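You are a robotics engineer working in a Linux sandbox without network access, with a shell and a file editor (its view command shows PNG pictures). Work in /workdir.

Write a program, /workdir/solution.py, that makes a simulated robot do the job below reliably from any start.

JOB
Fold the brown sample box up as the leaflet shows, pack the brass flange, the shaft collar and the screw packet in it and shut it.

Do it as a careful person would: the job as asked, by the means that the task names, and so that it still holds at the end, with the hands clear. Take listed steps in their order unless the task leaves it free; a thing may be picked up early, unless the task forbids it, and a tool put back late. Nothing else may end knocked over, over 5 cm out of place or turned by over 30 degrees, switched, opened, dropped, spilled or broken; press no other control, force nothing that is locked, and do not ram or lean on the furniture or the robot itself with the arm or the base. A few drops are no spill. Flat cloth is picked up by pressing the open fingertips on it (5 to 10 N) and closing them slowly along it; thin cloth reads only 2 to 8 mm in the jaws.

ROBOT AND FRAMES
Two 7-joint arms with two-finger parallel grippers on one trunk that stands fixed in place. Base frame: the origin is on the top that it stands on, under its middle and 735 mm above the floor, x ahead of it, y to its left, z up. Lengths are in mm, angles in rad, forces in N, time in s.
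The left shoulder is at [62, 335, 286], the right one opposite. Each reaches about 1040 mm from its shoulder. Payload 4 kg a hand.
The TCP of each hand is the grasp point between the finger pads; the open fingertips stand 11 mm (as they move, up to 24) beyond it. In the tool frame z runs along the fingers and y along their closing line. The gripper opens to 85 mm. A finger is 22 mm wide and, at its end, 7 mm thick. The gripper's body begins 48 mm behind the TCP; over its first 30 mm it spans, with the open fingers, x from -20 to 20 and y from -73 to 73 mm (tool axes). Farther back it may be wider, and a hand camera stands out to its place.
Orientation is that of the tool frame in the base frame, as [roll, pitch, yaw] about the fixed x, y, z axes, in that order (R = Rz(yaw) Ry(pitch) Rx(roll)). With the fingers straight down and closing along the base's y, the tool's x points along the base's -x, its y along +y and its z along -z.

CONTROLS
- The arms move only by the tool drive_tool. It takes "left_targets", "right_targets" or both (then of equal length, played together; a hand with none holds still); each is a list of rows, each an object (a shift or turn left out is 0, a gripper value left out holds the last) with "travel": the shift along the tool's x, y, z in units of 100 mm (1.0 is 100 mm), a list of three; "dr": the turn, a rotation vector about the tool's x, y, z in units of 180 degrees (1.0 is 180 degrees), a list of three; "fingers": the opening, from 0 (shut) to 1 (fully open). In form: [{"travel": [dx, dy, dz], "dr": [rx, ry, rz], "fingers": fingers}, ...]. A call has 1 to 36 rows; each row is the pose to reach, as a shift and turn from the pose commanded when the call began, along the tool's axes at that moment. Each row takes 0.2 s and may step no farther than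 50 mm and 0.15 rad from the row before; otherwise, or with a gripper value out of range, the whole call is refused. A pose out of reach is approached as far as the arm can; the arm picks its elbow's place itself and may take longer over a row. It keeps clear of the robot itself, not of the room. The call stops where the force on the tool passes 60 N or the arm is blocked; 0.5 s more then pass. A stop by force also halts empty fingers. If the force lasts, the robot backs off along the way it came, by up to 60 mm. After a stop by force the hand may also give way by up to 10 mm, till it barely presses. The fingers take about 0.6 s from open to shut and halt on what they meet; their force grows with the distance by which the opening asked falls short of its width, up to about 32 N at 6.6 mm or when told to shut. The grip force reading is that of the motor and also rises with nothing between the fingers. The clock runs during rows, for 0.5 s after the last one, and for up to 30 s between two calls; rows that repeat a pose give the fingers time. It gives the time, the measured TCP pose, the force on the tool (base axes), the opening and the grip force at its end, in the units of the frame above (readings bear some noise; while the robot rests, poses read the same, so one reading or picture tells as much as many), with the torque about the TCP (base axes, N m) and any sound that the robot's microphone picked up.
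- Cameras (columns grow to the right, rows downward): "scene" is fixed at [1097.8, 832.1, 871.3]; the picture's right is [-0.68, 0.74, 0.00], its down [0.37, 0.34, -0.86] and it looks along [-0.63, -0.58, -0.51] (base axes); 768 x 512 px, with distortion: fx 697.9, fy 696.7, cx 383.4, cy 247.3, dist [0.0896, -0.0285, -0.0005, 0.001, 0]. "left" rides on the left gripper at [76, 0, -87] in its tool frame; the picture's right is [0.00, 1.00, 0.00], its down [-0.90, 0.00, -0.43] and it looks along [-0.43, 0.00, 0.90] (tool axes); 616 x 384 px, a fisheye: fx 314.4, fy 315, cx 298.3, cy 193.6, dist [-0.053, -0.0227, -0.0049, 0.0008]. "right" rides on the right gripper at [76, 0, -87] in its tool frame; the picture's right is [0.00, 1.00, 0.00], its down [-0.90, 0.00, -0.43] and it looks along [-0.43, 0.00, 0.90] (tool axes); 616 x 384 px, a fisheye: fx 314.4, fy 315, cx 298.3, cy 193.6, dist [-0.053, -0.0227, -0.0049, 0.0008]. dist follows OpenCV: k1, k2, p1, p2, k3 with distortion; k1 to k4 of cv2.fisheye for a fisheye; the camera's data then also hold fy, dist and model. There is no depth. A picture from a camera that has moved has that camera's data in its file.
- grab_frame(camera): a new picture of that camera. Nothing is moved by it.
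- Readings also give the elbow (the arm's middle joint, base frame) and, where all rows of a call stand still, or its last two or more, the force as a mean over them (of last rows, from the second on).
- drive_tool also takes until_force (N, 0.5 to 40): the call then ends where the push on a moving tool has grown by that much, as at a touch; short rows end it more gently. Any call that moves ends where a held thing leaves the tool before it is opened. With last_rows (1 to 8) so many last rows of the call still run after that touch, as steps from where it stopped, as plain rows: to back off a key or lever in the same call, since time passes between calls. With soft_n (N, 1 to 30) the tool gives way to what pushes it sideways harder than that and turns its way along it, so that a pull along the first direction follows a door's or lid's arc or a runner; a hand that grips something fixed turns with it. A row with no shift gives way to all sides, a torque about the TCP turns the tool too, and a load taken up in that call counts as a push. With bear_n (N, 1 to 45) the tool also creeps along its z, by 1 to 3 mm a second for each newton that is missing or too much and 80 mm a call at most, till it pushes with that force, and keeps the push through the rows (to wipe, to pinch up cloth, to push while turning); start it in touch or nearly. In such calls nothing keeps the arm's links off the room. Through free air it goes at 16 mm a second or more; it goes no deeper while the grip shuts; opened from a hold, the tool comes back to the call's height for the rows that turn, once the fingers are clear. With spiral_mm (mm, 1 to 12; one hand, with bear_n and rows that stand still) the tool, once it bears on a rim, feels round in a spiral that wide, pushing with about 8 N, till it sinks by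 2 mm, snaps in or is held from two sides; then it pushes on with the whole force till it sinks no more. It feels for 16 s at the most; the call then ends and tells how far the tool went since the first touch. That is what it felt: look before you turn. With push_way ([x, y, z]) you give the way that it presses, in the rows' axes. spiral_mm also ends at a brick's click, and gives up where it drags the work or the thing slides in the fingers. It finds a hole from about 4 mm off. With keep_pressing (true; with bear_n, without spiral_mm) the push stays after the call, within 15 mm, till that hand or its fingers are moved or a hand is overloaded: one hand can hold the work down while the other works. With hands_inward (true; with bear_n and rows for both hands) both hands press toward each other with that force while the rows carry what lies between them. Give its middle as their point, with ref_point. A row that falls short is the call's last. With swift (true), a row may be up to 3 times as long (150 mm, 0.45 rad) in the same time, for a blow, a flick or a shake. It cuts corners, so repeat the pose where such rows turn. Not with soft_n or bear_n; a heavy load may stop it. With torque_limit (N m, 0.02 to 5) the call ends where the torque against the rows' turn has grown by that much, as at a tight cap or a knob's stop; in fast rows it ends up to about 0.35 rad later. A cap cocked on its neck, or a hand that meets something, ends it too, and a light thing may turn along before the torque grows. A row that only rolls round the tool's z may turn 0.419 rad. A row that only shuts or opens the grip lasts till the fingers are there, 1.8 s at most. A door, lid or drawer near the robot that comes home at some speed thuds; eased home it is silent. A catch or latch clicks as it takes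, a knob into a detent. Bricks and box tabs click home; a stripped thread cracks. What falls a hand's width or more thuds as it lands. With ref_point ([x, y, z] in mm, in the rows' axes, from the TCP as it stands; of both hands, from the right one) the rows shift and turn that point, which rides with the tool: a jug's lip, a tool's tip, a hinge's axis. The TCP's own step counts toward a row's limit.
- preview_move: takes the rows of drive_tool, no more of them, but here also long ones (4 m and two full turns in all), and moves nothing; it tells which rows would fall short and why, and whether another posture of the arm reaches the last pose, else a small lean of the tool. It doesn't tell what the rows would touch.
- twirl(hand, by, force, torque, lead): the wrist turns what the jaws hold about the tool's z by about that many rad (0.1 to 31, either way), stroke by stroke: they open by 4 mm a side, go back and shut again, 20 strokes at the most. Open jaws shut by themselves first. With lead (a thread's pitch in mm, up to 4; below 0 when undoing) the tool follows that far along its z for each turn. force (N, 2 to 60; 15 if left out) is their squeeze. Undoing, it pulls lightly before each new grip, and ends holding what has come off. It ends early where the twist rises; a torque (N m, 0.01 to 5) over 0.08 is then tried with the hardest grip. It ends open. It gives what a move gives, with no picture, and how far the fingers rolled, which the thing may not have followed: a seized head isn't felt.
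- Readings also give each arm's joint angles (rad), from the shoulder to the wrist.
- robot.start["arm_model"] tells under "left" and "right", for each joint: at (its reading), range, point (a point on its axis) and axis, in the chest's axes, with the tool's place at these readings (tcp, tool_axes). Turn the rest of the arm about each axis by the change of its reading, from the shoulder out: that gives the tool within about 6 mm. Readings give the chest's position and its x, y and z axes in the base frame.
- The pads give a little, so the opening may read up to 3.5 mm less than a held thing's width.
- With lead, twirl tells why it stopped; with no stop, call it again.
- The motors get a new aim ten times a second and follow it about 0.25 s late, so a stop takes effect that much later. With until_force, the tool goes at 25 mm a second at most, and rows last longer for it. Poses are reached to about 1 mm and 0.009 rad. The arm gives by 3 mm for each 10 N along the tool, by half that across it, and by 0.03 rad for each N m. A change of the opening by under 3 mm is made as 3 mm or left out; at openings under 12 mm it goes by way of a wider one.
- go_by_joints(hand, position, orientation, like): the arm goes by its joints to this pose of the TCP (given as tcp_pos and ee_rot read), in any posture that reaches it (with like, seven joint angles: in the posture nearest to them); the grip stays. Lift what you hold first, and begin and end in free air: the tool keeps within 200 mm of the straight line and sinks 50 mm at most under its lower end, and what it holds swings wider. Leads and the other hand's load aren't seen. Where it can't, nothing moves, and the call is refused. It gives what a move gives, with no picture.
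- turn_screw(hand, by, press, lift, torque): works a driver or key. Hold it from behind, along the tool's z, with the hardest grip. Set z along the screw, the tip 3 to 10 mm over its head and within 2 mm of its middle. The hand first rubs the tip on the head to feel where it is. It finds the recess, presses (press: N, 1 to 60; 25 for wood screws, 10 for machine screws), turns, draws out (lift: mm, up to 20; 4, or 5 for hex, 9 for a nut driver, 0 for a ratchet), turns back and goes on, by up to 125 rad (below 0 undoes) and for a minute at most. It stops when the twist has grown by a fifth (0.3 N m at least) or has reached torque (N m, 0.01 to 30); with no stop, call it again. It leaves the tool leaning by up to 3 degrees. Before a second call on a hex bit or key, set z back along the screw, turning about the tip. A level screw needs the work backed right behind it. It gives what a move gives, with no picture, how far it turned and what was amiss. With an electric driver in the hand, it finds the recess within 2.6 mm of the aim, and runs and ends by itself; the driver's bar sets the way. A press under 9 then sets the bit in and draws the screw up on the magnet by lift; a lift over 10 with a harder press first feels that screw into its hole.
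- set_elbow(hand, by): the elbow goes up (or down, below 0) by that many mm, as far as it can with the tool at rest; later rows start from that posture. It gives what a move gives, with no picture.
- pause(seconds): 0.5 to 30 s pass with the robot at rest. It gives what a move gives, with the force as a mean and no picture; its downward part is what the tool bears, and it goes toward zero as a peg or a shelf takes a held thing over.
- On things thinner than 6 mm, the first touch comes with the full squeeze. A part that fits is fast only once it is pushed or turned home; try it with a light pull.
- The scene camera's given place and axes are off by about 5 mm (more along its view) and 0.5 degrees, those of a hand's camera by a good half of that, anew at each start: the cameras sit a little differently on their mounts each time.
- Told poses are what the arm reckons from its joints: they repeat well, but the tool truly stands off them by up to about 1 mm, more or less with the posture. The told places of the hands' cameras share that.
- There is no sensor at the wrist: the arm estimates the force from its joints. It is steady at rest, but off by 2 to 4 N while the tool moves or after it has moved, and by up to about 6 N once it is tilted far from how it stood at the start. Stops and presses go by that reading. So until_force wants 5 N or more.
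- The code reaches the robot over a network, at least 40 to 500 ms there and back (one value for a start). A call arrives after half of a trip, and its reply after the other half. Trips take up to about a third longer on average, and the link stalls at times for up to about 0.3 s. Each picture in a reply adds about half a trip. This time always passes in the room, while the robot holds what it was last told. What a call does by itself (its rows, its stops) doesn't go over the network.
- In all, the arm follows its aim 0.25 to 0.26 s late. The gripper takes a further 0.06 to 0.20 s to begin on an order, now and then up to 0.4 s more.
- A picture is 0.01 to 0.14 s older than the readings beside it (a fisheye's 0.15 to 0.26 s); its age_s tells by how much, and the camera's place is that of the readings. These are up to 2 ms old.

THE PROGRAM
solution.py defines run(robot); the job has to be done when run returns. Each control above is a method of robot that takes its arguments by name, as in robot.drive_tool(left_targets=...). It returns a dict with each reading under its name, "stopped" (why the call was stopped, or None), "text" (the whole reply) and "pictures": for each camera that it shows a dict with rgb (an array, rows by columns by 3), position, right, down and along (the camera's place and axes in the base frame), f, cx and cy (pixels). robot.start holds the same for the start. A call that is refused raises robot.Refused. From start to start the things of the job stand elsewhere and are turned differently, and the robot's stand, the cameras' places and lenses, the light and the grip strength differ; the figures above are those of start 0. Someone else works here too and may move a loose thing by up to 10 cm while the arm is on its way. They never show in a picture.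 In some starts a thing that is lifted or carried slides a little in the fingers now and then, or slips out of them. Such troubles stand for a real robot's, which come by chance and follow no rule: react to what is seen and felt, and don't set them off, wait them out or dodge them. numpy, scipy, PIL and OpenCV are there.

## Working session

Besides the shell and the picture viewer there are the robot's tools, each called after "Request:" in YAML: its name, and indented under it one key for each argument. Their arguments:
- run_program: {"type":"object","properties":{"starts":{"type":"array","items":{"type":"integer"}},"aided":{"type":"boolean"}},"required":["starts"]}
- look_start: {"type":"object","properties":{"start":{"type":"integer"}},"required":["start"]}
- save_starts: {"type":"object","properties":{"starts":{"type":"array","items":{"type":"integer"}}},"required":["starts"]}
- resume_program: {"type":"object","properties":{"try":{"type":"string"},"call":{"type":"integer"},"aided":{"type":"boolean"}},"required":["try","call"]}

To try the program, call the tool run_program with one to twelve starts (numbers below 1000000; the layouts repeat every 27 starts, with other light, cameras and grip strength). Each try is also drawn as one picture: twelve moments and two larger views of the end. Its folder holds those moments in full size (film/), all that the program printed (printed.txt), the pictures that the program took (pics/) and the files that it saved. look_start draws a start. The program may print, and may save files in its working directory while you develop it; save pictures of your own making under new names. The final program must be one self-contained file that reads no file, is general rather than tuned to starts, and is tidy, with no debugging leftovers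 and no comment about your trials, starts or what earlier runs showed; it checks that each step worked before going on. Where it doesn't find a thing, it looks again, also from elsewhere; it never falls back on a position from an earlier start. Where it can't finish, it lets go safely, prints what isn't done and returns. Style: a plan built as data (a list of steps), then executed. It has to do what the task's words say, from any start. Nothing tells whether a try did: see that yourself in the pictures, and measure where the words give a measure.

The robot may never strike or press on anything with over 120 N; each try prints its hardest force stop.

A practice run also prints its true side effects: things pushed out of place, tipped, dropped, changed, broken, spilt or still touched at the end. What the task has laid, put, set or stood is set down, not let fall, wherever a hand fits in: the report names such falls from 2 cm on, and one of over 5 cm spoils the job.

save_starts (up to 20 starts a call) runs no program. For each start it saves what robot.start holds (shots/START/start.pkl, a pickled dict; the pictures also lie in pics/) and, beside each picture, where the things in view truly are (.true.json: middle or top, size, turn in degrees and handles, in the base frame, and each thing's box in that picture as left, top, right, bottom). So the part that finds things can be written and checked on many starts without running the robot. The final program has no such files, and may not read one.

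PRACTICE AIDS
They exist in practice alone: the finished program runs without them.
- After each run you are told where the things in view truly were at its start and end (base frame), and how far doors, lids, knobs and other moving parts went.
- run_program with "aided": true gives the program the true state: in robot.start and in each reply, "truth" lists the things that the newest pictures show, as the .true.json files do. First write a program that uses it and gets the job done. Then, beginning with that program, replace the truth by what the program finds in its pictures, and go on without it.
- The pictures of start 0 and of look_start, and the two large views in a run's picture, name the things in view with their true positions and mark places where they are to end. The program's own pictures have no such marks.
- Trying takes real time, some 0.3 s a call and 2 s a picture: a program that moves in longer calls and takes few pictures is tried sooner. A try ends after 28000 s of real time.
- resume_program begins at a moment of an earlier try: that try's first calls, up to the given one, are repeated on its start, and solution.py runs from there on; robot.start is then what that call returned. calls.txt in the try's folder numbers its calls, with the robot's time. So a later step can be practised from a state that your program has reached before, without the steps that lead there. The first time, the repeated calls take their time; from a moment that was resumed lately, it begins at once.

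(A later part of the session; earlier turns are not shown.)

```bash
cd /workdir; cat src/f_room.py src/g_plan.py
```

```text
# ---------------------------------------------------------------------------------- the room

CELL = 5
FREE_AIR = 80.0  # fingertips this high bear on nothing, so the hand is where it was told to be
FARTHEST, TALLEST = 500.0, 275.0  # no hand goes farther ahead; no thing on the table is taller


def disc(diameter):
    return cv2.getStructuringElement(cv2.MORPH_ELLIPSE, (diameter // CELL | 1,) * 2)


def distance_to(mask):
    """Distance from each cell to the masked ones, below 0 within them."""
    if not mask.any():
        return np.full(mask.shape, 999.0)
    return (ndimage.distance_transform_edt(mask == 0) - ndimage.distance_transform_edt(mask)) * CELL


class Room:
    """The table, the robot's fixed parts and whatever stands tall, as maps of distances."""

    def __init__(self):
        self.cells = at_height(table_cells(CELL), 0)
        self.heights = np.arange(0, 500, CELL, dtype="f4")
        self.table = self.tall = np.full(self.cells.shape[:2], 999.0)
        self.field = (FARTHEST - self.cells[..., :1] + 0 * self.heights).astype("f4")
        for *centre, radius in ROBOT:
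            level = (norm(self.cells[..., :2] - centre[:2])[..., None]**2).astype("f4")
            np.minimum(self.field, np.sqrt(level + (self.heights - centre[2])**2) - radius, out=self.field)

    def learn(self, views, blank):
        """Map the table round the flat blank. What hides much of it from every side stands tall."""
        bare = self.mask(box_points({}), [blank])
        bare = cv2.morphologyEx(bare, cv2.MORPH_CLOSE, disc(130))
        for view in views:
            bare |= cv2.morphologyEx(is_table(view.colours(self.cells)).astype("u1"), cv2.MORPH_OPEN, disc(25))
        labels = ndimage.label(bare)[0]
        top = np.argwhere(labels == self.read(labels, placed([(0, 0, 0)], blank)))
        table = cv2.fillConvexPoly(np.zeros_like(bare), cv2.convexHull(top[:, ::-1].astype("i4")), 1)
        hidden = (bare == 0) & (table > 0) & (self.field[..., 0] > 25)
        self.table = -distance_to(table)
        self.tall = distance_to(cv2.morphologyEx(hidden.astype("u1"), cv2.MORPH_OPEN, disc(90)))
        beside, above = self.tall[..., None].astype("f4"), self.heights - TALLEST
        self.field = np.minimum(self.field, np.maximum(beside, above))
        self.tall = np.minimum(self.tall, FARTHEST - self.cells[..., 0])

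    def index(self, points, shape):
        corner = self.cells[0, 0]
        return tuple(np.clip(((points[..., k] - corner[k]) / CELL + 0.5).astype(int), 0, size - 1)
                     for k, size in enumerate(shape))

    def read(self, chart, points):
        return chart[self.index(points, chart.shape)]

    def mask(self, points, places):
        """The cells that these box-frame points cover at any of the places."""
        mask = np.zeros(self.cells.shape[:2], "u1")
        mask[self.index(placed(points, places), mask.shape)] = 1
        return mask

    def margin(self, hand, poses, places):
        """For each place: the least leeway of the hand at these poses, in reach and in the room."""
        frames = thinned(np.array([np.r_[wrist_of(p), 150 * p.R[:, 0], 150 * p.R[:, 2]] for p in poses]), 24)
        balls = thinned(np.vstack([hand_balls(pose) for pose in poses]), 14)
        wrists, turns = placed(frames[:, :3], places), places * (0, 0, 1)
        margin = reach_margin(hand, wrists, placed(frames[:, 3:6] / 150, turns),
                              placed(frames[:, 6:] / 150, turns)).min(1)
        for some in (balls[first::4] for first in range(4)):
            live = margin > -20
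            gaps = self.read(self.field, placed(some[:, :3], places[live])) - some[:, 3]
            margin[live] = np.minimum(margin[live], gaps.min(1))
        along = forearm_of(hand, wrists[live])[0]
        gaps = [self.read(self.field, wrists[live] - along * back).min(1) - LINK for back in (80, 160, 240)]
        margin[live] = np.min([margin[live], *gaps], 0)
        return margin


def thinned(rows, spacing):
    return rows[np.unique((rows / spacing).round(), axis=0, return_index=True)[1]]


# ------------------------------------------------------------------------------------ moving

AT_EASE = {hand: upright(hand, 35 * SIDE[hand], OVERHEAD, 35 * SIDE[hand]) for hand in HANDS}


class Arms:
    """Moves the hands and keeps track of what they were last told."""

    def __init__(self, robot, room):
        self.robot, self.room, self.reply = robot, room, robot.start
        self.told = {hand: self.measured(hand) for hand in HANDS}
        self.dice = np.random.default_rng(0)
        self.things = np.array([(0, 0, -999.0, 0)])  # balls over the box and the items
        self.load = {hand: np.zeros((0, 4)) for hand in HANDS}  # balls over what it holds, tool frame

    def measured(self, hand):
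        axes = Rotation.from_euler("xyz", self.reply[hand + "_ee_rot"]).as_matrix()
        gap = float(np.clip(self.reply[hand + "_opening"], 0, 85))
        return Pose(np.array(self.reply[hand + "_tcp_pos"], float), axes, gap)

    def call(self, control, **arguments):
        try:
            self.reply = getattr(self.robot, control)(**arguments)
        except self.robot.Refused as refusal:
            raise Trouble(f"{control} was refused: {refusal}")

    def move(self, hand, poses, step=46.0, **options):
        """Straight lines through the poses, in rows of at most step mm."""
        rows, last = [], self.told[hand]
        for pose in poses:
            spin = Rotation.from_matrix(last.R.T @ pose.R).as_rotvec(degrees=True)
            count = int(np.ceil(max(norm(pose.p - last.p) / step, norm(spin) / 8.5, 1) - 1e-6))
            for part in np.arange(1, count + 1) / count:
                rows.append(Pose(last.p + (pose.p - last.p) * part, last.R @ turn(spin * part), pose.gap))
            last = pose
        if rows:
            self.move(hand, rows[self.drive(hand, rows[:36], options):], step, **options)

    def drive(self, hand, rows, options):
        """One call; gives the number of rows done. Card that slides out of the fingers is no fault."""
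        start = self.told[hand]
        targets = [{"travel": (start.R.T @ (row.p - start.p) / 100).tolist(),
                    "dr": (Rotation.from_matrix(start.R.T @ row.R).as_rotvec() / np.pi).tolist(),
                    "fingers": float(np.clip(row.gap / 85, 0, 1))} for row in rows]
        self.call("drive_tool", **{hand + "_targets": targets}, **options)
        reached, stopped = self.measured(hand)._replace(gap=rows[-1].gap), self.reply["stopped"]
        drifted = tip_of(reached)[2] > FREE_AIR and norm(reached.p - rows[-1].p) > 1
        astray = stopped or drifted or "bear_n" in options or "short by" in self.reply["text"]
        self.told[hand] = reached if astray else rows[-1]
        if stopped and "left the tool" in stopped and not len(self.load[hand]):
            return int(re.search(r"row (\d+)", stopped)[1]) - 1
        if stopped and "until_force" not in options:
            raise Trouble(f"the {hand} hand was stopped: {stopped}")
        return len(rows)

    def grip(self, hand, gap):
        self.move(hand, [self.told[hand]._replace(gap=gap)])
        return self.reply[hand + "_opening"]

    def press(self, hand, force):
        """Bear straight down and keep that push until this hand is moved."""
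        pose = self.told[hand]
        self.move(hand, [pose] * 6, bear_n=force, keep_pressing=True, push_way=(pose.R.T @ -UP).tolist())

    def set_down(self, hand, depth):
        """Lower the load by depth, or until it touches, and let go of it."""
        self.move(hand, [raised(self.told[hand], -depth)], step=4, until_force=12)
        self.load[hand] = np.zeros((0, 4))
        self.move(hand, [self.told[hand]._replace(gap=min(self.measured(hand).gap + 9, 85))] * 3)

    def wait(self, seconds):
        self.call("pause", seconds=seconds)

    def picture(self, camera):
        return self.robot.grab_frame(camera=camera)["pictures"][camera]

    def balls(self, hand, pose=None):
        pose = pose or self.told[hand]
        load = self.load[hand]
        return np.r_[arm_balls(hand, pose), np.c_[pose.p + load[:, :3] @ pose.R.T, load[:, 3]]]

    def leeway(self, hand, poses):
        """Least distances along the poses: from the arm's limits, the room, the things, the other arm."""
        balls = np.vstack([self.balls(hand, pose) for pose in poses])
        frames = np.array([(wrist_of(pose), pose.R[:, 0], pose.R[:, 2]) for pose in poses])
        low = balls[balls[:, 2] <= max(balls[:, 2].min(), self.things[:, 2].max() + 60)]
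        off_base = balls[norm(balls[:, :2] - SHOULDER[hand][:2]) > 130 * (balls[:, 3] == LINK)]
        return np.array([reach_margin(hand, *frames.swapaxes(0, 1)).min(),
                         (self.room.read(self.room.field, off_base) - off_base[:, 3]).min(),
                         ball_gap(low, self.things), ball_gap(balls, self.balls(OTHER[hand]))])

    def route(self, hand, start, goals):
        """Poses to one of the goals that are as clear of everything as the ends are, or None.

        Where the straight way is barred, trees of paths grow from both ends until they meet.
        """
        needed = np.min([self.leeway(hand, [start]), self.leeway(hand, goals), (6, 12, 10, 20)], 0) - 2
        if self.leeway(hand, goals)[3] < -5:
            return None

        def clear(poses):
            return (self.leeway(hand, poses) >= needed).all()

        def grow(tree, target, most=None):
            offsets = (np.array([numbers for numbers, _ in tree]) - posture(hand, target)) * (1, 1, 1, 2, 4, 4)
            path = tree[np.argmin(norm(offsets))][1]
            for pose in takewhile(lambda pose: clear([pose]), glide(hand, path[-1], target)[:most]):
                path = path + [pose]
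                tree.append((posture(hand, pose), path))
            return path

        def straightened(path):
            cuts = ((k, glide(hand, path[0], path[k])) for k in range(len(path) - 1, 0, -1))
            k, poses = next((k, poses) for k, poses in cuts if k == 1 or clear(poses))
            return poses + (straightened(path[k:]) if k < len(path) - 1 else [])

        def plain(way):
            return next(filter(clear, (way(hand, start, goal) for goal in goals[:20])), None)

        if plain(glide):
            return plain(glide)
        ahead, back = ([(posture(hand, pose), [pose]) for pose in roots] for roots in ([start], goals))
        for count, numbers in enumerate(self.postures(hand, start, goals[0])):
            first, second = (ahead, back) if count % 2 else (back, ahead)
            there = grow(first, posed(hand, numbers, goals[0].gap), 3)
            met = grow(second, there[-1])
            if met[-1] is there[-1]:
                path = there + met[-2::-1]
                return straightened(path if first is ahead else path[::-1])
        return plain(over_the_top)

    def postures(self, hand, start, goal):
        """Random postures to steer by. A load stays low for as long as there is hope."""
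        lowest = min(start.p[2], goal.p[2])
        numbers = self.dice.uniform((-250, -650, lowest, -150, -35, -35),
                                    (500, 650, OVERHEAD + 20, 150, 35, 35), (1000, 6))
        if len(self.load[hand]):
            numbers[:200, 4:] = posture(hand, goal)[4:]
            numbers[:700, 2] = lowest + np.repeat((0, 12, 30), (200, 300, 200))
        return numbers

    def travel(self, hand, goal):
        """Through free air to goal. The other hand steps aside if it is in the way."""
        self.make_room(hand, [goal], 0)
        direct = glide(hand, self.told[hand], goal)
        if self.leeway(hand, direct)[3] < -60:
            self.make_room(hand, direct, 20)
        route = self.route(hand, self.told[hand], [goal])
        if not route:
            self.retire()
            route = self.route(hand, self.told[hand], [goal])
        if not route:
            raise Trouble(f"no free way for the {hand} hand")
        self.move(hand, route)
        self.raise_elbow(hand)

    def make_room(self, hand, poses, gap):
        """Take the other hand aside if it is nearer than gap to these poses of this one."""
        other, busy = OTHER[hand], np.vstack([self.balls(hand, pose) for pose in poses])
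        now = self.told[other]
        if ball_gap(busy, self.balls(other)) >= gap:
            return
        rests = [upright(other, bearing * SIDE[other], z, np.clip(roll_of(other, now), -90, 90), radius)
                 for bearing, z, radius in product(range(-40, 61, 20), (150, OVERHEAD), (290, 380))]
        rests = [rest._replace(gap=now.gap) for rest in rests if self.leeway(other, [rest]).min() > 10]
        gaps = np.array([ball_gap(busy, self.balls(other, rest)) for rest in rests])
        rests = [rest for rest, apart in zip(rests, gaps) if apart >= min(gap + 60, gaps.max())]
        route = rests and self.route(other, now, sorted(rests, key=lambda rest: norm(rest.p - now.p)))
        self.move(other, route or [])

    def retire(self):
        """Take the empty hands high up to their own sides; whichever is free to go goes first."""
        for hand in HANDS * 2:
            if not len(self.load[hand]) and norm(self.told[hand].p - AT_EASE[hand].p) > 20:
                self.move(hand, self.route(hand, self.told[hand], [AT_EASE[hand]]) or [])

    def raise_elbow(self, hand):
        wrist = wrist_of(self.told[hand])
        if norm(wrist - FOREARM * forearm_of(hand, wrist)[0] - self.reply[hand + "_elbow"]) > 50:
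            self.call("set_elbow", hand=hand, by=300)

    def unfold(self, hand):
        """From the start posture to the one that all strokes assume: elbow up and leaning forward."""
        pose = self.told[hand]
        self.move(hand, [raised(pose, max(0, OVERHEAD - pose.p[2]))])
        self.travel(hand, upright(hand, bearing_of(hand, pose), OVERHEAD, roll_of(hand, pose)))
        self.travel(hand, AT_EASE[hand])
        joints = self.reply[hand + "_joint angles"]
        if joints[1] < 0 or abs(joints[2]) > 0.3:
            self.call("go_by_joints", hand=hand, position=self.reply[hand + "_tcp_pos"],
                      orientation=self.reply[hand + "_ee_rot"], like=[-0.6, 0.1, 0, 1.7, 0, 1.3, -0.6])
            self.told[hand] = self.measured(hand)


# ------------------------------------------------------------------- where the box should lie

LATTICE = grid(np.arange(80, 321, 20), np.arange(-180, 181, 20), np.arange(-180, 180, 10))
PLACES = LATTICE.reshape(-1, 3)
PINCH_COST = 500.0  # taking hold of the box counts as much as sliding it this far
Slide = namedtuple("Slide", "hand grip places")  # no grip: the flat blank is dragged


def apart(a, b):
    """How far two places differ, about in mm at the box's rim."""
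    return np.hypot(norm((a - b)[..., :2]), 2.5 * wrap((a - b)[..., 2]))


def nearest_place(place):
    return int(np.argmin(apart(PLACES, place)))


def shortfall(margin):
    """The cost of a margin: none when it is ample, steep when it is nearly or quite used up."""
    return 5 * np.maximum(16 - margin, 0)**2 + 3000 * (margin < 0)


def pinches(angles):
    """Box-frame poses that take an upright side wall between the fingers."""
    return [tip(76 * s, 0, 26, aim(camera)) for side, s in (("right side", 1), ("left side", -1))
            if angles.get(side) for camera in (90, -90)]


def way_margins(room, ways, places):
    """For each way, each hand as the working one and each place: the least leeway of both arms."""
    known, margins = {}, np.zeros((len(ways), 2, len(places)))

    def margin_of(hand, poses):
        key = hand, np.array([np.r_[pose.p, pose.R[:, 0]] for pose in poses]).tobytes()
        if key not in known:
            known[key] = room.margin(hand, poses, places)
        return known[key]

    def arm_line(hand, poses, where):
        wrists = placed(thinned(np.array([wrist_of(pose) for pose in poses]), 70), where)[..., :2]
        return np.concatenate([SHOULDER[hand][:2] + (wrists - SHOULDER[hand][:2]) * part
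                               for part in (0.55, 0.7, 0.85)], 1), wrists

    for (i, way), (j, worker) in product(enumerate(ways), enumerate(HANDS)):
        roles = (worker, poses_of(way, "work")), (OTHER[worker], poses_of(way, "hold"))
        borne = [tip_of(stroke.poses[-1]) for stroke in way if stroke.press or stroke.dwell]
        margin = np.min([margin_of(*role) for role in roles]
                        + [room.read(room.table, placed(borne, places)).min(1) - 5], 0)
        live = margin > -20
        (line_a, wrists_a), (line_b, wrists_b) = (arm_line(*role, places[live]) for role in roles)
        for a, b in (line_a, line_b), (line_a, wrists_b), (wrists_a, line_b):
            margin[live] = np.minimum(margin[live], norm(a[:, :, None] - b[:, None]).min((1, 2)) - 100)
        margins[i, j] = margin
    return margins


def box_margin(room, angles, places):
    """How well the box lies at each place: on the table, and clear of all that stands there."""
    points = thinned(box_points(angles), 15)
    standing = placed(np.r_[points[points[:, 2] > 8], [(0, 0, 30)]], places)
    weight = placed([(0, 0, 0), (0, 50, 0)], places)
    return np.min([room.read(room.field, standing).min(1), room.read(room.table, weight).min(1) - 45,
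                   room.read(room.tall, placed(points, places)).min(1)], 0)


class Planner:
    """Finds the places for all folds that need the least sliding, working back from the last fold."""

    def __init__(self, room, folds, place):
        self.room, self.costs, self.grips, self.onward = room, {}, {}, {}
        later = self.work_back(folds, range(2, len(folds)), np.zeros(len(PLACES)))
        orders = folds, [folds[1], folds[0], *folds[2:]]  # either side wall may come first
        best = min(orders, key=lambda order: self.work_back(order, (0, 1), later)[nearest_place(place)])
        self.work_back(best, (0, 1), later)

    def work_back(self, folds, steps, cost):
        self.folds, self.before = folds, [{}]
        for fold in folds:
            self.before.append({**self.before[-1], **fold.angles})
        for k in reversed(steps):
            key = k, folds[k].name
            if key not in self.costs:
                self.costs[key] = shortfall(self.fold_margins(k, PLACES).max((0, 1)))
            cost = self.spread(k, cost + self.costs[key])
        return cost

    def fold_margins(self, k, places):
        stages = [part_way(*self.before[k:k + 2], part) for part in (0.3, 1)]
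        lying = np.min([box_margin(self.room, angles, places) for angles in stages], 0)
        margins = np.tile(lying, (len(self.folds[k].ways), 2, 1))
        live = lying > -20
        margins[..., live] = np.minimum(way_margins(self.room, self.folds[k].ways, places[live]), lying[live])
        return margins

    def spread(self, k, cost):
        """The cost of each place, if the box may first be slid from there to a cheaper one."""
        count, angles = len(PLACES), self.before[k]
        grips = self.grips[k] = list(product(HANDS, pinches(angles))) or [(None, None)]
        under_robot = self.room.read(self.room.field, placed(thinned(box_points(angles), 25), PLACES)).min(1)
        toll = 1 + shortfall(box_margin(self.room, angles, PLACES) + 6) / 100 + (under_robot < 0)
        nodes, goal = np.arange(count).reshape(LATTICE.shape[:3]), count * (len(grips) + 1)
        edges = [(np.full(count, goal), np.arange(count), cost + 1)]
        for layer, (hand, grip) in enumerate(grips, 1):
            margin = self.room.margin(hand, [grip._replace(gap=30)], PLACES) if grip else np.full(count, 99)
            free = np.flatnonzero(margin > 2)
            edges.append((free, free + layer * count, PINCH_COST / 2 + shortfall(margin[free]) / 4))
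            for step in [step for step in product((-1, 0, 1), repeat=3) if step > (0, 0, 0)]:
                other = np.roll(nodes, step, (0, 1, 2)).ravel()[free]
                length = apart(PLACES[free], PLACES[other])
                ok = (margin[other] > 2) & (length < 40) & bool(grip or not step[2])
                price = length * np.maximum(toll[free], toll[other]) * (1 if grip else 5)
                edges.append((free[ok] + layer * count, other[ok] + layer * count, price[ok]))
        a, b, price = (np.concatenate(part) for part in zip(*edges))
        graph = sparse.csr_matrix((price, (a, b)), (goal + 1,) * 2)
        total, self.onward[k] = dijkstra(graph, directed=False, indices=goal, return_predecessors=True)
        return total[:count]

    def slides(self, k, place):
        """The slides that take the box from place to where fold k is best made."""
        node, slides, last_layer = nearest_place(place), [], 0
        while self.onward[k][node] >= 0:
            layer, spot = divmod(node, len(PLACES))
            if layer and not last_layer:
                slides.append(Slide(*self.grips[k][layer - 1], []))
            if layer:
                slides[-1].places.append(PLACES[spot])
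            node, last_layer = self.onward[k][node], layer
        return slides

    def nudge(self, k, place):
        """A slide to the nearest of the places that were weighed."""
        goal = PLACES[nearest_place(place)]
        return Slide(*max(self.grips[k], key=lambda option: option[1] is None or self.room.margin(
            option[0], [option[1]], np.array([place, goal])).min()), [goal])

    def swept(self, steps, place):
        """Distance of each table cell from all that box and fingers cover in these folds, and the last place."""
        mask = self.room.mask(box_points(self.before[steps.start], 12), [place])
        for k in steps:
            places = [place] + [spot for slide in self.slides(k, place) for spot in slide.places]
            place = places[-1]
            tips = np.array([tip_of(pose) for way in self.folds[k].ways for pose in poses_of(way, "work")])
            mask |= self.room.mask(box_points(self.before[k], 12), places)
            mask |= self.room.mask(tips[tips[:, 2] < 30], [place])
        return distance_to(cv2.morphologyEx(mask, cv2.MORPH_CLOSE, disc(130))), place
```

```bash
cd /workdir; cat src/h_job.py src/i_run.py
```

```text
# --------------------------------------------------------------------------------- the items

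# In an item's frame the fingers close along y and the wrist leans toward x.
# widths: across y, and across x if that differs; low: how far down the fingertips may go;
# slot: its place in the box frame
Item = namedtuple("Item", "widths radius low slot most_lean")
ITEMS = {
    "brass flange": Item((28,), 22, 9, (-41, 17, 0), 30),
    "shaft collar": Item((40,), 20, 6, (42, 17, 180), 30),
    "screw packet": Item((55, 36), 30, 6, (0, -24, 90), 20),
}
Grasp = namedtuple("Grasp", "hand pose width lean")
LIFT, OVER_WALL, HOVER = 15, 51, 80


def grasps(item, most_lean, sides):
    """Ways to take an item, in its frame and with the fingers open; the most upright come first."""
    for lean, (side, width), hand, camera in product(range(0, most_lean + 1, 10), enumerate(item.widths[:sides]),
                                                     HANDS, (0, 180)):
        corner = (7 * cos(camera) * min(1, lean / 20), 0)
        pose = tip(0, 0, item.low + 4 * sin(lean), aim(camera, 0, lean), corner, width)
        yield Grasp(hand, carried(pose, (0, 0, 90 * side))._replace(gap=width + 26), width, lean)


def item_balls(name, place, z=9):
    rim_points = heading(np.arange(0, 360, 45.0)) * (ITEMS[name].radius - 9)
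    return np.c_[placed(rim_points + UP * z, place), np.full(8, 9.0)]


def within(inner, outer):
    """A place that is given in the frame of another place, in the base frame."""
    return np.r_[placed([(*inner[:2], 0)], outer)[0, :2], inner[2] + outer[2]]


# ----------------------------------------------------------------------------------- the job

class Job:
    def __init__(self, robot):
        self.room = Room()
        self.arms = Arms(robot, self.room)
        self.mounts = {camera: np.zeros(6) for camera in HANDS}
        self.place, self.angles, self.items, self.packed = None, {}, {}, []
        self.tints, self.overviews, self.planner = {}, [], None

    # looking

    def view(self, camera):
        in_the_way = np.vstack([ROBOT] + [self.arms.balls(hand) for hand in HANDS])
        return View(camera, self.arms.picture(camera), self.mounts, self.tints, in_the_way)

    def note_things(self, but=None):
        points = placed(box_points(self.angles, 12), self.place)
        balls = [item_balls(name, place) for name, place in self.items.items() if name != but]
        self.arms.things = np.vstack([np.c_[points, np.full(len(points), 2.0)], *balls])

    def look_at(self, hand, spot, bearing):
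        """A view of a spot on the table, from as near to that bearing as the hand can go."""
        options = [carried(Pose(np.array([back, 0, z]), aim(0), 85.0), (*spot[:2], bearing + turned))
                   for turned, back, z in sorted(product(range(-180, 180, 20), (30, 80, 140), (165, 210, OVERHEAD)),
                                                 key=lambda o: abs(o[0]) + o[1] / 2 + o[2] / 2)]
        pose = next((pose for pose in options if self.arms.leeway(hand, [pose])[:3].min() > 12), None)
        if pose:
            self.arms.travel(hand, pose)
        return self.view(hand)

    def look_round(self, attempt):
        return [self.look_at(hand, within((0, 30, 0), self.place), SIDE[hand] * (80, 20, 130)[attempt % 3])
                for hand in HANDS]

    def locate(self, views, old=None, new=None):
        """Find the box anew, if need be from other sides; gives how far off it was."""
        fit = fit_fold(views, self.place, self.angles, old, new or {})
        for attempt in range(4):
            if sound(fit):
                moved, self.place, self.angles = apart(fit.place, self.place), fit.place, fit.angles
                self.note_things()
                return moved
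            views = self.look_round(attempt)
            place = search_box(views, fit.angles, self.place, 120, 40)
            fit = fit_fold(views, place, self.angles, old, new or {})
        raise Trouble("the box is not to be seen")

    def confirm(self, hand):
        edges = find_edges(self.view(hand), self.place, self.angles, 4)
        if len(edges.missed) > 10 + 0.3 * len(edges.panel):
            raise Trouble("the box has been moved")

    def find(self, name, views=()):
        """Find an item near where it was, else by looking there from other sides, else anywhere."""
        for attempt in range(4):
            if name in self.items:
                cells = grid(*[np.arange(c - 150, c + 150, 2) for c in self.items[name][:2]])
                if attempt or not views:
                    hand = "left" if self.items[name][1] > 0 else "right"
                    views = [self.look_at(hand, self.items[name], SIDE[hand] * (0, 60, -60, 120)[attempt])]
            if attempt == 3 or name not in self.items:
                views, cells = views if attempt == 0 and views else self.overview(attempt), table_cells(2)
            found = find_item(name, views, cells)
            if found is not None:
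                self.items[name] = found
                self.note_things()
                return found
        raise Trouble(f"the {name} is not to be seen")

    def overview(self, attempt):
        views = []
        for bearing, roll in (35, 35), (-30, 30 - 35 * attempt):
            for hand in HANDS:
                self.arms.travel(hand, upright(hand, SIDE[hand] * bearing, OVERHEAD, SIDE[hand] * roll))
                views.append(self.view(hand))
        return views

    # getting ready

    def unfold_arms(self):
        for hand in sorted(HANDS, key=lambda hand: SIDE[hand] * self.arms.told[hand].p[1]):
            self.arms.unfold(hand)

    def survey(self):
        for attempt in range(3):
            self.overviews = self.overview(attempt)
            fit = fit_box(self.overviews, search_box(self.overviews[2:], {}, (180, 0, 0), 300, 180), {})
            if len(fit.found) > 100 and len(fit.missed) < 0.5 * len(fit.found):
                self.place = fit.place
                self.room.learn(self.overviews, self.place)
                for name in ITEMS:
                    self.find(name, self.overviews)
                return
        raise Trouble("the blank is not to be seen")

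    def calibrate(self):
        """Learn from the flat blank how the hands' cameras sit on their mounts."""
        views = self.look_round(1) + self.look_round(0)
        self.place = fit_box(views[-2:], search_box(views[-2:], {}, self.place, 120, 40), {}).place
        views += [view for view in self.overviews if apart(fit_box([view], self.place, {}).place, self.place) < 12]
        fit = fit_box(views, self.place, {}, (10, 5, 3, 3), HANDS)
        if not sound(fit) or len(fit.missed) > 0.1 * len(fit.found):
            for mount in self.mounts.values():
                mount[:] = 0
            raise Trouble("the views of the blank disagree")
        self.place = fit.place
        self.note_things()

    def lay_out(self):
        self.planner = Planner(self.room, FOLDS, self.place)

    # moving the box

    def bring(self, k):
        """Slide the box to where fold k can be made; gives the best way and the working hand."""
        for attempt in range(10):
            self.clear_table(k)
            margins = self.planner.fold_margins(k, self.place[None])[..., 0]
            slides = self.planner.slides(k, self.place)
            flat = not self.planner.before[k]
            if margins.max() > (8 if flat else 3) - attempt and (attempt or flat or not slides):
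                ways = self.planner.folds[k].ways
                i, j = np.unravel_index(np.argmax(margins.clip(None, 14)), margins.shape)
                return ways[i], HANDS[j]
            for slide in slides or [self.planner.nudge(k, self.place)]:
                (self.slide if slide.grip else self.drag)(slide)
        raise Trouble("the box cannot be brought within reach")

    def slide(self, slide):
        """Pinch a side wall and slide the box along these places."""
        arms, hand, grip = self.arms, slide.hand, slide.grip
        above = raised(grip, HOVER)._replace(gap=36.0)
        arms.travel(hand, carried(above, self.place))
        if self.locate([self.view(hand)]) > 8:
            raise Trouble("the box has been moved")
        path = [carried(grip, place) for place in slide.places]
        arms.make_room(hand, path, 130)
        arms.travel(hand, carried(above, self.place))
        arms.move(hand, [carried(raised(above, z - HOVER), self.place) for z in (30, 15, 0)])
        if arms.grip(hand, 0) > 9:
            raise Trouble("the fingers caught more than the side wall")
        arms.move(hand, path + path[-1:], step=30)
        self.place = slide.places[-1]
        arms.grip(hand, 26)
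        arms.move(hand, [raised(arms.told[hand], HOVER)])
        self.note_things()
        self.locate(self.look_round(0))

    def drag(self, slide):
        """Draw the flat blank a stretch toward its goal with a fingertip, which slips about as far."""
        way = slide.places[-1][:2] - self.place[:2]
        stroke = np.r_[way * min(1.7, 110 / norm(way)), 0]
        spots = placed(at_height(grid(np.arange(-50, 51, 10), np.arange(-110, 211, 20)), 0).reshape(-1, 3), self.place)
        lever = spots - placed([(0, 35, 0)], self.place)
        cost = (np.abs(np.cross(lever, stroke)[:, 2]) - 0.15 * lever @ stroke) / norm(stroke)
        starts = np.repeat(spots - stroke / 5, 12, 0) + np.outer(np.tile(np.arange(0, 360, 30), len(spots)), UP)
        options = []
        for hand, lean, camera in product(HANDS, (0, 20), (0, 180)):
            pose = tip(0, 0, CARD + 5 + 11 * sin(lean), aim(camera, 0, lean))
            margin = np.min([self.room.margin(hand, [pose, raised(pose, HOVER)], starts + stroke * part)
                             for part in (0, 0.5, 1)], 0)
            margin[self.room.read(self.room.table, at_height(starts + stroke, 0)) < 10] = -99
            total = np.repeat(cost, 12) + lean / 4 + shortfall(margin + 4)
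            options.append((total.min(), hand, carried(pose, starts[np.argmin(total)])))
        _, hand, pose = min(options, key=lambda option: option[0])
        self.arms.make_room(hand, [pose, pose._replace(p=pose.p + stroke)], 30)
        self.arms.travel(hand, raised(pose, HOVER))
        self.arms.move(hand, [raised(pose, 15), pose])
        self.arms.press(hand, 10)
        down = self.arms.told[hand]
        self.arms.move(hand, [down._replace(p=down.p + stroke)], step=12, bear_n=10,
                       push_way=(down.R.T @ -UP).tolist())
        self.arms.move(hand, [raised(self.arms.told[hand], HOVER)])
        views = self.look_round(0)
        self.place = search_box(views, {}, self.place + 0.6 * stroke, 80, 32)
        self.locate(views)

    # moving the items

    def picks(self, name, most_lean, sides):
        """Grasps that reach the item where it lies, each with the item's yaw that suits it best."""
        item, (x, y, yaw) = ITEMS[name], self.items[name]
        places = np.array([(x, y, yaw + a) for a in range(0, 360, 180 if len(item.widths) > 1 else 15)])
        self.note_things(but=name)
        things = self.arms.things[self.arms.things[:, 2] > 6]
        for grasp in grasps(item, most_lean, sides):
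            margins = self.reach_of(grasp, places)
            for i in np.flatnonzero(margins > 0):
                margins[i] = min(margins[i], ball_gap(hand_balls(carried(grasp.pose, places[i])), things) + 8)
            if margins.max() > 5:
                yield grasp, places[np.argmax(margins)]

    def take(self, name, grasp, source):
        arms, hand, (x, y, yaw) = self.arms, grasp.hand, self.items[name]
        arms.travel(hand, carried(raised(grasp.pose, HOVER), source))
        found = self.find(name, [self.view(hand)])
        turned = wrap(2 * (found[2] - yaw)) / 2
        if norm(found[:2] - (x, y)) > 12 or abs(turned) > 12:
            raise Trouble(f"the {name} has been moved")
        source = np.r_[found[:2], source[2] + turned]
        self.note_things(but=name)
        arms.travel(hand, carried(raised(grasp.pose, HOVER), source))
        arms.move(hand, [carried(raised(grasp.pose, z), source) for z in (30, 12, 4, 0)])
        if not -6 < arms.grip(hand, 0) - grasp.width < 4:
            raise Trouble(f"the {name} is not rightly in the fingers")
        pose, balls = arms.told[hand], item_balls(name, source)
        arms.load[hand] = np.c_[(balls[:, :3] - pose.p) @ pose.R, balls[:, 3]]
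        arms.move(hand, [raised(pose, LIFT)])

    def carry_in(self, hand, down):
        """Bring the load to the tray just over the table, and lift it only to pass the wall."""
        arms = self.arms
        stops = [down._replace(p=down.p + heading(a) * r + UP * (LIFT - CARD))
                 for a, r in product(range(0, 360, 20), (80, 110, 140, 170))]
        for stop in sorted(stops, key=lambda stop: norm(stop.p - arms.told[hand].p) + 2 * norm(stop.p - down.p)):
            over = [raised(stop, OVER_WALL - LIFT), raised(down, OVER_WALL - CARD)]
            if arms.leeway(hand, [stop])[:3].min() > 10 and arms.leeway(hand, glide(hand, *over))[:2].min() > 0:
                arms.make_room(hand, [stop, *over], 20)
                arms.travel(hand, stop)
                self.confirm(hand)
                return arms.move(hand, [over[0], *over, over[1], raised(down, 20), raised(down, LIFT)])
        raise Trouble("there is no way to the tray")

    def transfer(self, name, grasp, source, target, floor):
        arms, hand = self.arms, grasp.hand
        down = carried(raised(grasp.pose, floor), target)._replace(gap=0.0)
        self.take(name, grasp, source)
        try:
            if floor:
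                self.carry_in(hand, down)
            else:
                arms.travel(hand, raised(down, LIFT))
        finally:
            self.items[name] = np.r_[tip_of(arms.told[hand])[:2], target[2]]
        if arms.measured(hand).gap < grasp.width - 8:
            raise Trouble(f"the {name} has slipped out")
        arms.set_down(hand, LIFT + 0.5)
        arms.move(hand, [raised(arms.told[hand], HOVER)])
        arms.grip(hand, grasp.pose.gap)
        if norm(self.find(name, [self.view(hand)])[:2] - target[:2]) > 12:
            raise Trouble(f"the {name} did not arrive")

    def reach_of(self, grasp, places):
        return self.room.margin(grasp.hand, [grasp.pose, raised(grasp.pose, HOVER)], places)

    def effort(self, grasp, places):
        """Leaning, reaching across or back and having little leeway all count against a grasp."""
        return (3 * grasp.lean + 2 * np.maximum(0, -SIDE[grasp.hand] * places[:, 1])
                + 2 * np.maximum(0, 120 - places[:, 0]) + shortfall(self.reach_of(grasp, places) - 2))

    def carrying_leeway(self, way, grasp, source, target):
        ends = [carried(raised(grasp.pose, LIFT), end) for end in (source, target)]
        return self.arms.leeway(grasp.hand, way(grasp.hand, *ends))

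    def park(self, name, swept, tray):
        """Move an item to a spot that the box will not cover and from which it can go into the tray."""
        item = ITEMS[name]
        free = (swept > item.radius + 28) & (self.room.table > 50) & (self.room.field[..., 2] > 55)
        for other in set(self.items) - {name}:
            free &= norm(self.room.cells[..., :2] - self.items[other][:2]) > 90
        cells = self.room.cells[::4, ::4][free[::4, ::4]]
        spots = (cells[:, None] + np.outer(np.arange(0, 360, 30), UP)).reshape(-1, 3)
        later = np.min([self.effort(grasp, spots) + self.effort(grasp, within(item.slot, tray)[None])
                        for grasp in grasps(item, item.most_lean, 1)], 0)
        later += norm(spots[:, :2] - tray[:2]) / 3 + shortfall((self.room.read(swept, spots) - item.radius) / 3)
        options = []
        for grasp, source in self.picks(name, 50, 2):
            cost = (self.effort(grasp, source[None]) + norm(spots[:, :2] - source[:2]) / 2
                    + self.effort(grasp, spots) + later)
            options += [(cost[i], grasp, source, spots[i]) for i in np.argsort(cost)[:60]]
        if not options:
            raise Trouble(f"the {name} is out of reach")

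        def with_detour(option):
            barred = (self.carrying_leeway(way, *option[1:])[:3].min() < 5 for way in (glide, over_the_top))
            return option[0] + 400 * sum(takewhile(bool, barred))

        self.transfer(name, *min(sorted(options, key=lambda option: option[0])[:300], key=with_detour)[1:], 0)

    def clear_table(self, k):
        swept, tray = self.planner.swept(range(k, TRAY_FOLDS), self.place)
        for name in sorted(set(ITEMS) - set(self.packed), key=lambda name: -self.items[name][0]):
            if self.room.read(swept, at_height(self.items[name], 0)) < ITEMS[name].radius + 17:
                self.park(name, swept, tray)

    # the steps

    def fold(self, k):
        self.perform(*self.bring(k))
        self.judge(k)

    def perform(self, way, worker):
        arms = self.arms
        hands = {"hold": OTHER[worker], "work": worker}
        self.hover(hands, way)
        if self.locate([self.view(hand) for hand in HANDS]) > 8:
            raise Trouble("the box has been moved")
        self.hover(hands, way)
        for stroke in way:
            arms.move(hands[stroke.role], [carried(pose, self.place) for pose in stroke.poses], stroke.step)
            if stroke.press:
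                arms.press(hands[stroke.role], stroke.press)
            if stroke is way[0]:
                self.confirm(worker)
            if stroke.dwell:
                arms.wait(stroke.dwell)

    def hover(self, hands, way):
        goals = {hand: carried(poses_of(way, role)[0], self.place) for role, hand in hands.items()}
        for hand in [*goals] * 2:
            if norm(self.arms.told[hand].p - goals[hand].p) > 8 or norm(self.arms.told[hand].R[:, 0] - goals[hand].R[:, 0]) > 0.1:
                self.arms.travel(hand, goals[hand])
        if any(norm(self.arms.told[hand].p - goal.p) > 8 for hand, goal in goals.items()):
            raise Trouble("the hands are in each other's way")

    def judge(self, k):
        """See how far the creases of this fold have come."""
        fold = self.planner.folds[k]
        self.locate([self.view(hand) for hand in HANDS], self.planner.before[k], fold.angles)
        for name, least in fold.least.items():
            if self.angles[name] < least:
                raise Trouble(f"the {name} stands at {self.angles[name]:.0f} degrees only")

    def pack(self, name):
        """Take an item to its place in the tray, by way of a handier spot where it lies awkwardly."""
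        item, target = ITEMS[name], within(ITEMS[name].slot, self.place)
        for needed in (0, -999):
            options = [(self.effort(grasp, np.array([source, target])).sum(), grasp, source)
                       for grasp, source in self.picks(name, item.most_lean, 1)
                       if self.reach_of(grasp, target[None]) > 3
                       and self.carrying_leeway(glide, grasp, source, target)[:2].min() > needed]
            if options:
                self.transfer(name, *min(options, key=lambda option: option[0])[1:], target, CARD)
                return self.packed.append(name)
            self.park(name, *self.planner.swept(range(TRAY_FOLDS, TRAY_FOLDS), self.place))
        raise Trouble(f"no hand can take the {name} to its place")

    def stand_back(self):
        for hand in HANDS:
            self.arms.travel(hand, AT_EASE[hand])

    def let_go(self):
        """Set down or release whatever is held, and lift both hands clear; the pressing one last."""
        arms = self.arms
        for hand in sorted(HANDS, key=lambda hand: arms.reply[hand + "_wrist_force"][2]):
            pose = arms.told[hand] = arms.measured(hand)
            if len(arms.load[hand]) and pose.gap > 20:
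                arms.told[hand] = pose._replace(gap=0.0)
                arms.set_down(hand, tip_of(pose)[2] - 4)
            elif pose.gap > 2 and tip_of(pose)[2] < FREE_AIR:
                arms.grip(hand, min(85, pose.gap + 12))
            arms.load[hand] = np.zeros((0, 4))
            arms.move(hand, [raised(arms.told[hand], max(0, 120 - tip_of(pose)[2]))], step=20)

    def recover(self):
        """Let go, and see where everything is now."""
        self.let_go()
        if self.planner:
            self.locate(self.look_round(0))
            for name in ITEMS:
                self.find(name)


TRIES = 5
PLAN = [
    ("unfold the arms", Job.unfold_arms),
    ("find the blank and the items", Job.survey),
    ("check the cameras", Job.calibrate),
    ("choose where to fold", Job.lay_out),
    *[(f"fold the {FOLDS[k].name}", Job.fold, k) for k in range(TRAY_FOLDS)],
    *[(f"pack the {name}", Job.pack, name) for name in ITEMS],
    *[(f"fold the {FOLDS[k].name}", Job.fold, k) for k in range(TRAY_FOLDS, len(FOLDS))],
    ("take the hands away", Job.stand_back),
]


def attempt_step(job, what, step, *arguments):
    for attempt in range(TRIES):
        try:
            if attempt:
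                job.recover()
            step(job, *arguments)
            return True
        except Trouble as trouble:
            print(f"Trying to {what}: {trouble}.")
    return False


def run(robot):
    job = Job(robot)
    for number, entry in enumerate(PLAN):
        if not attempt_step(job, *entry):
            attempt_step(job, "let go", Job.let_go)
            print("Not done:", "; ".join(entry[0] for entry in PLAN[number:]))
            return
    print("The box is folded, packed and shut.")
```

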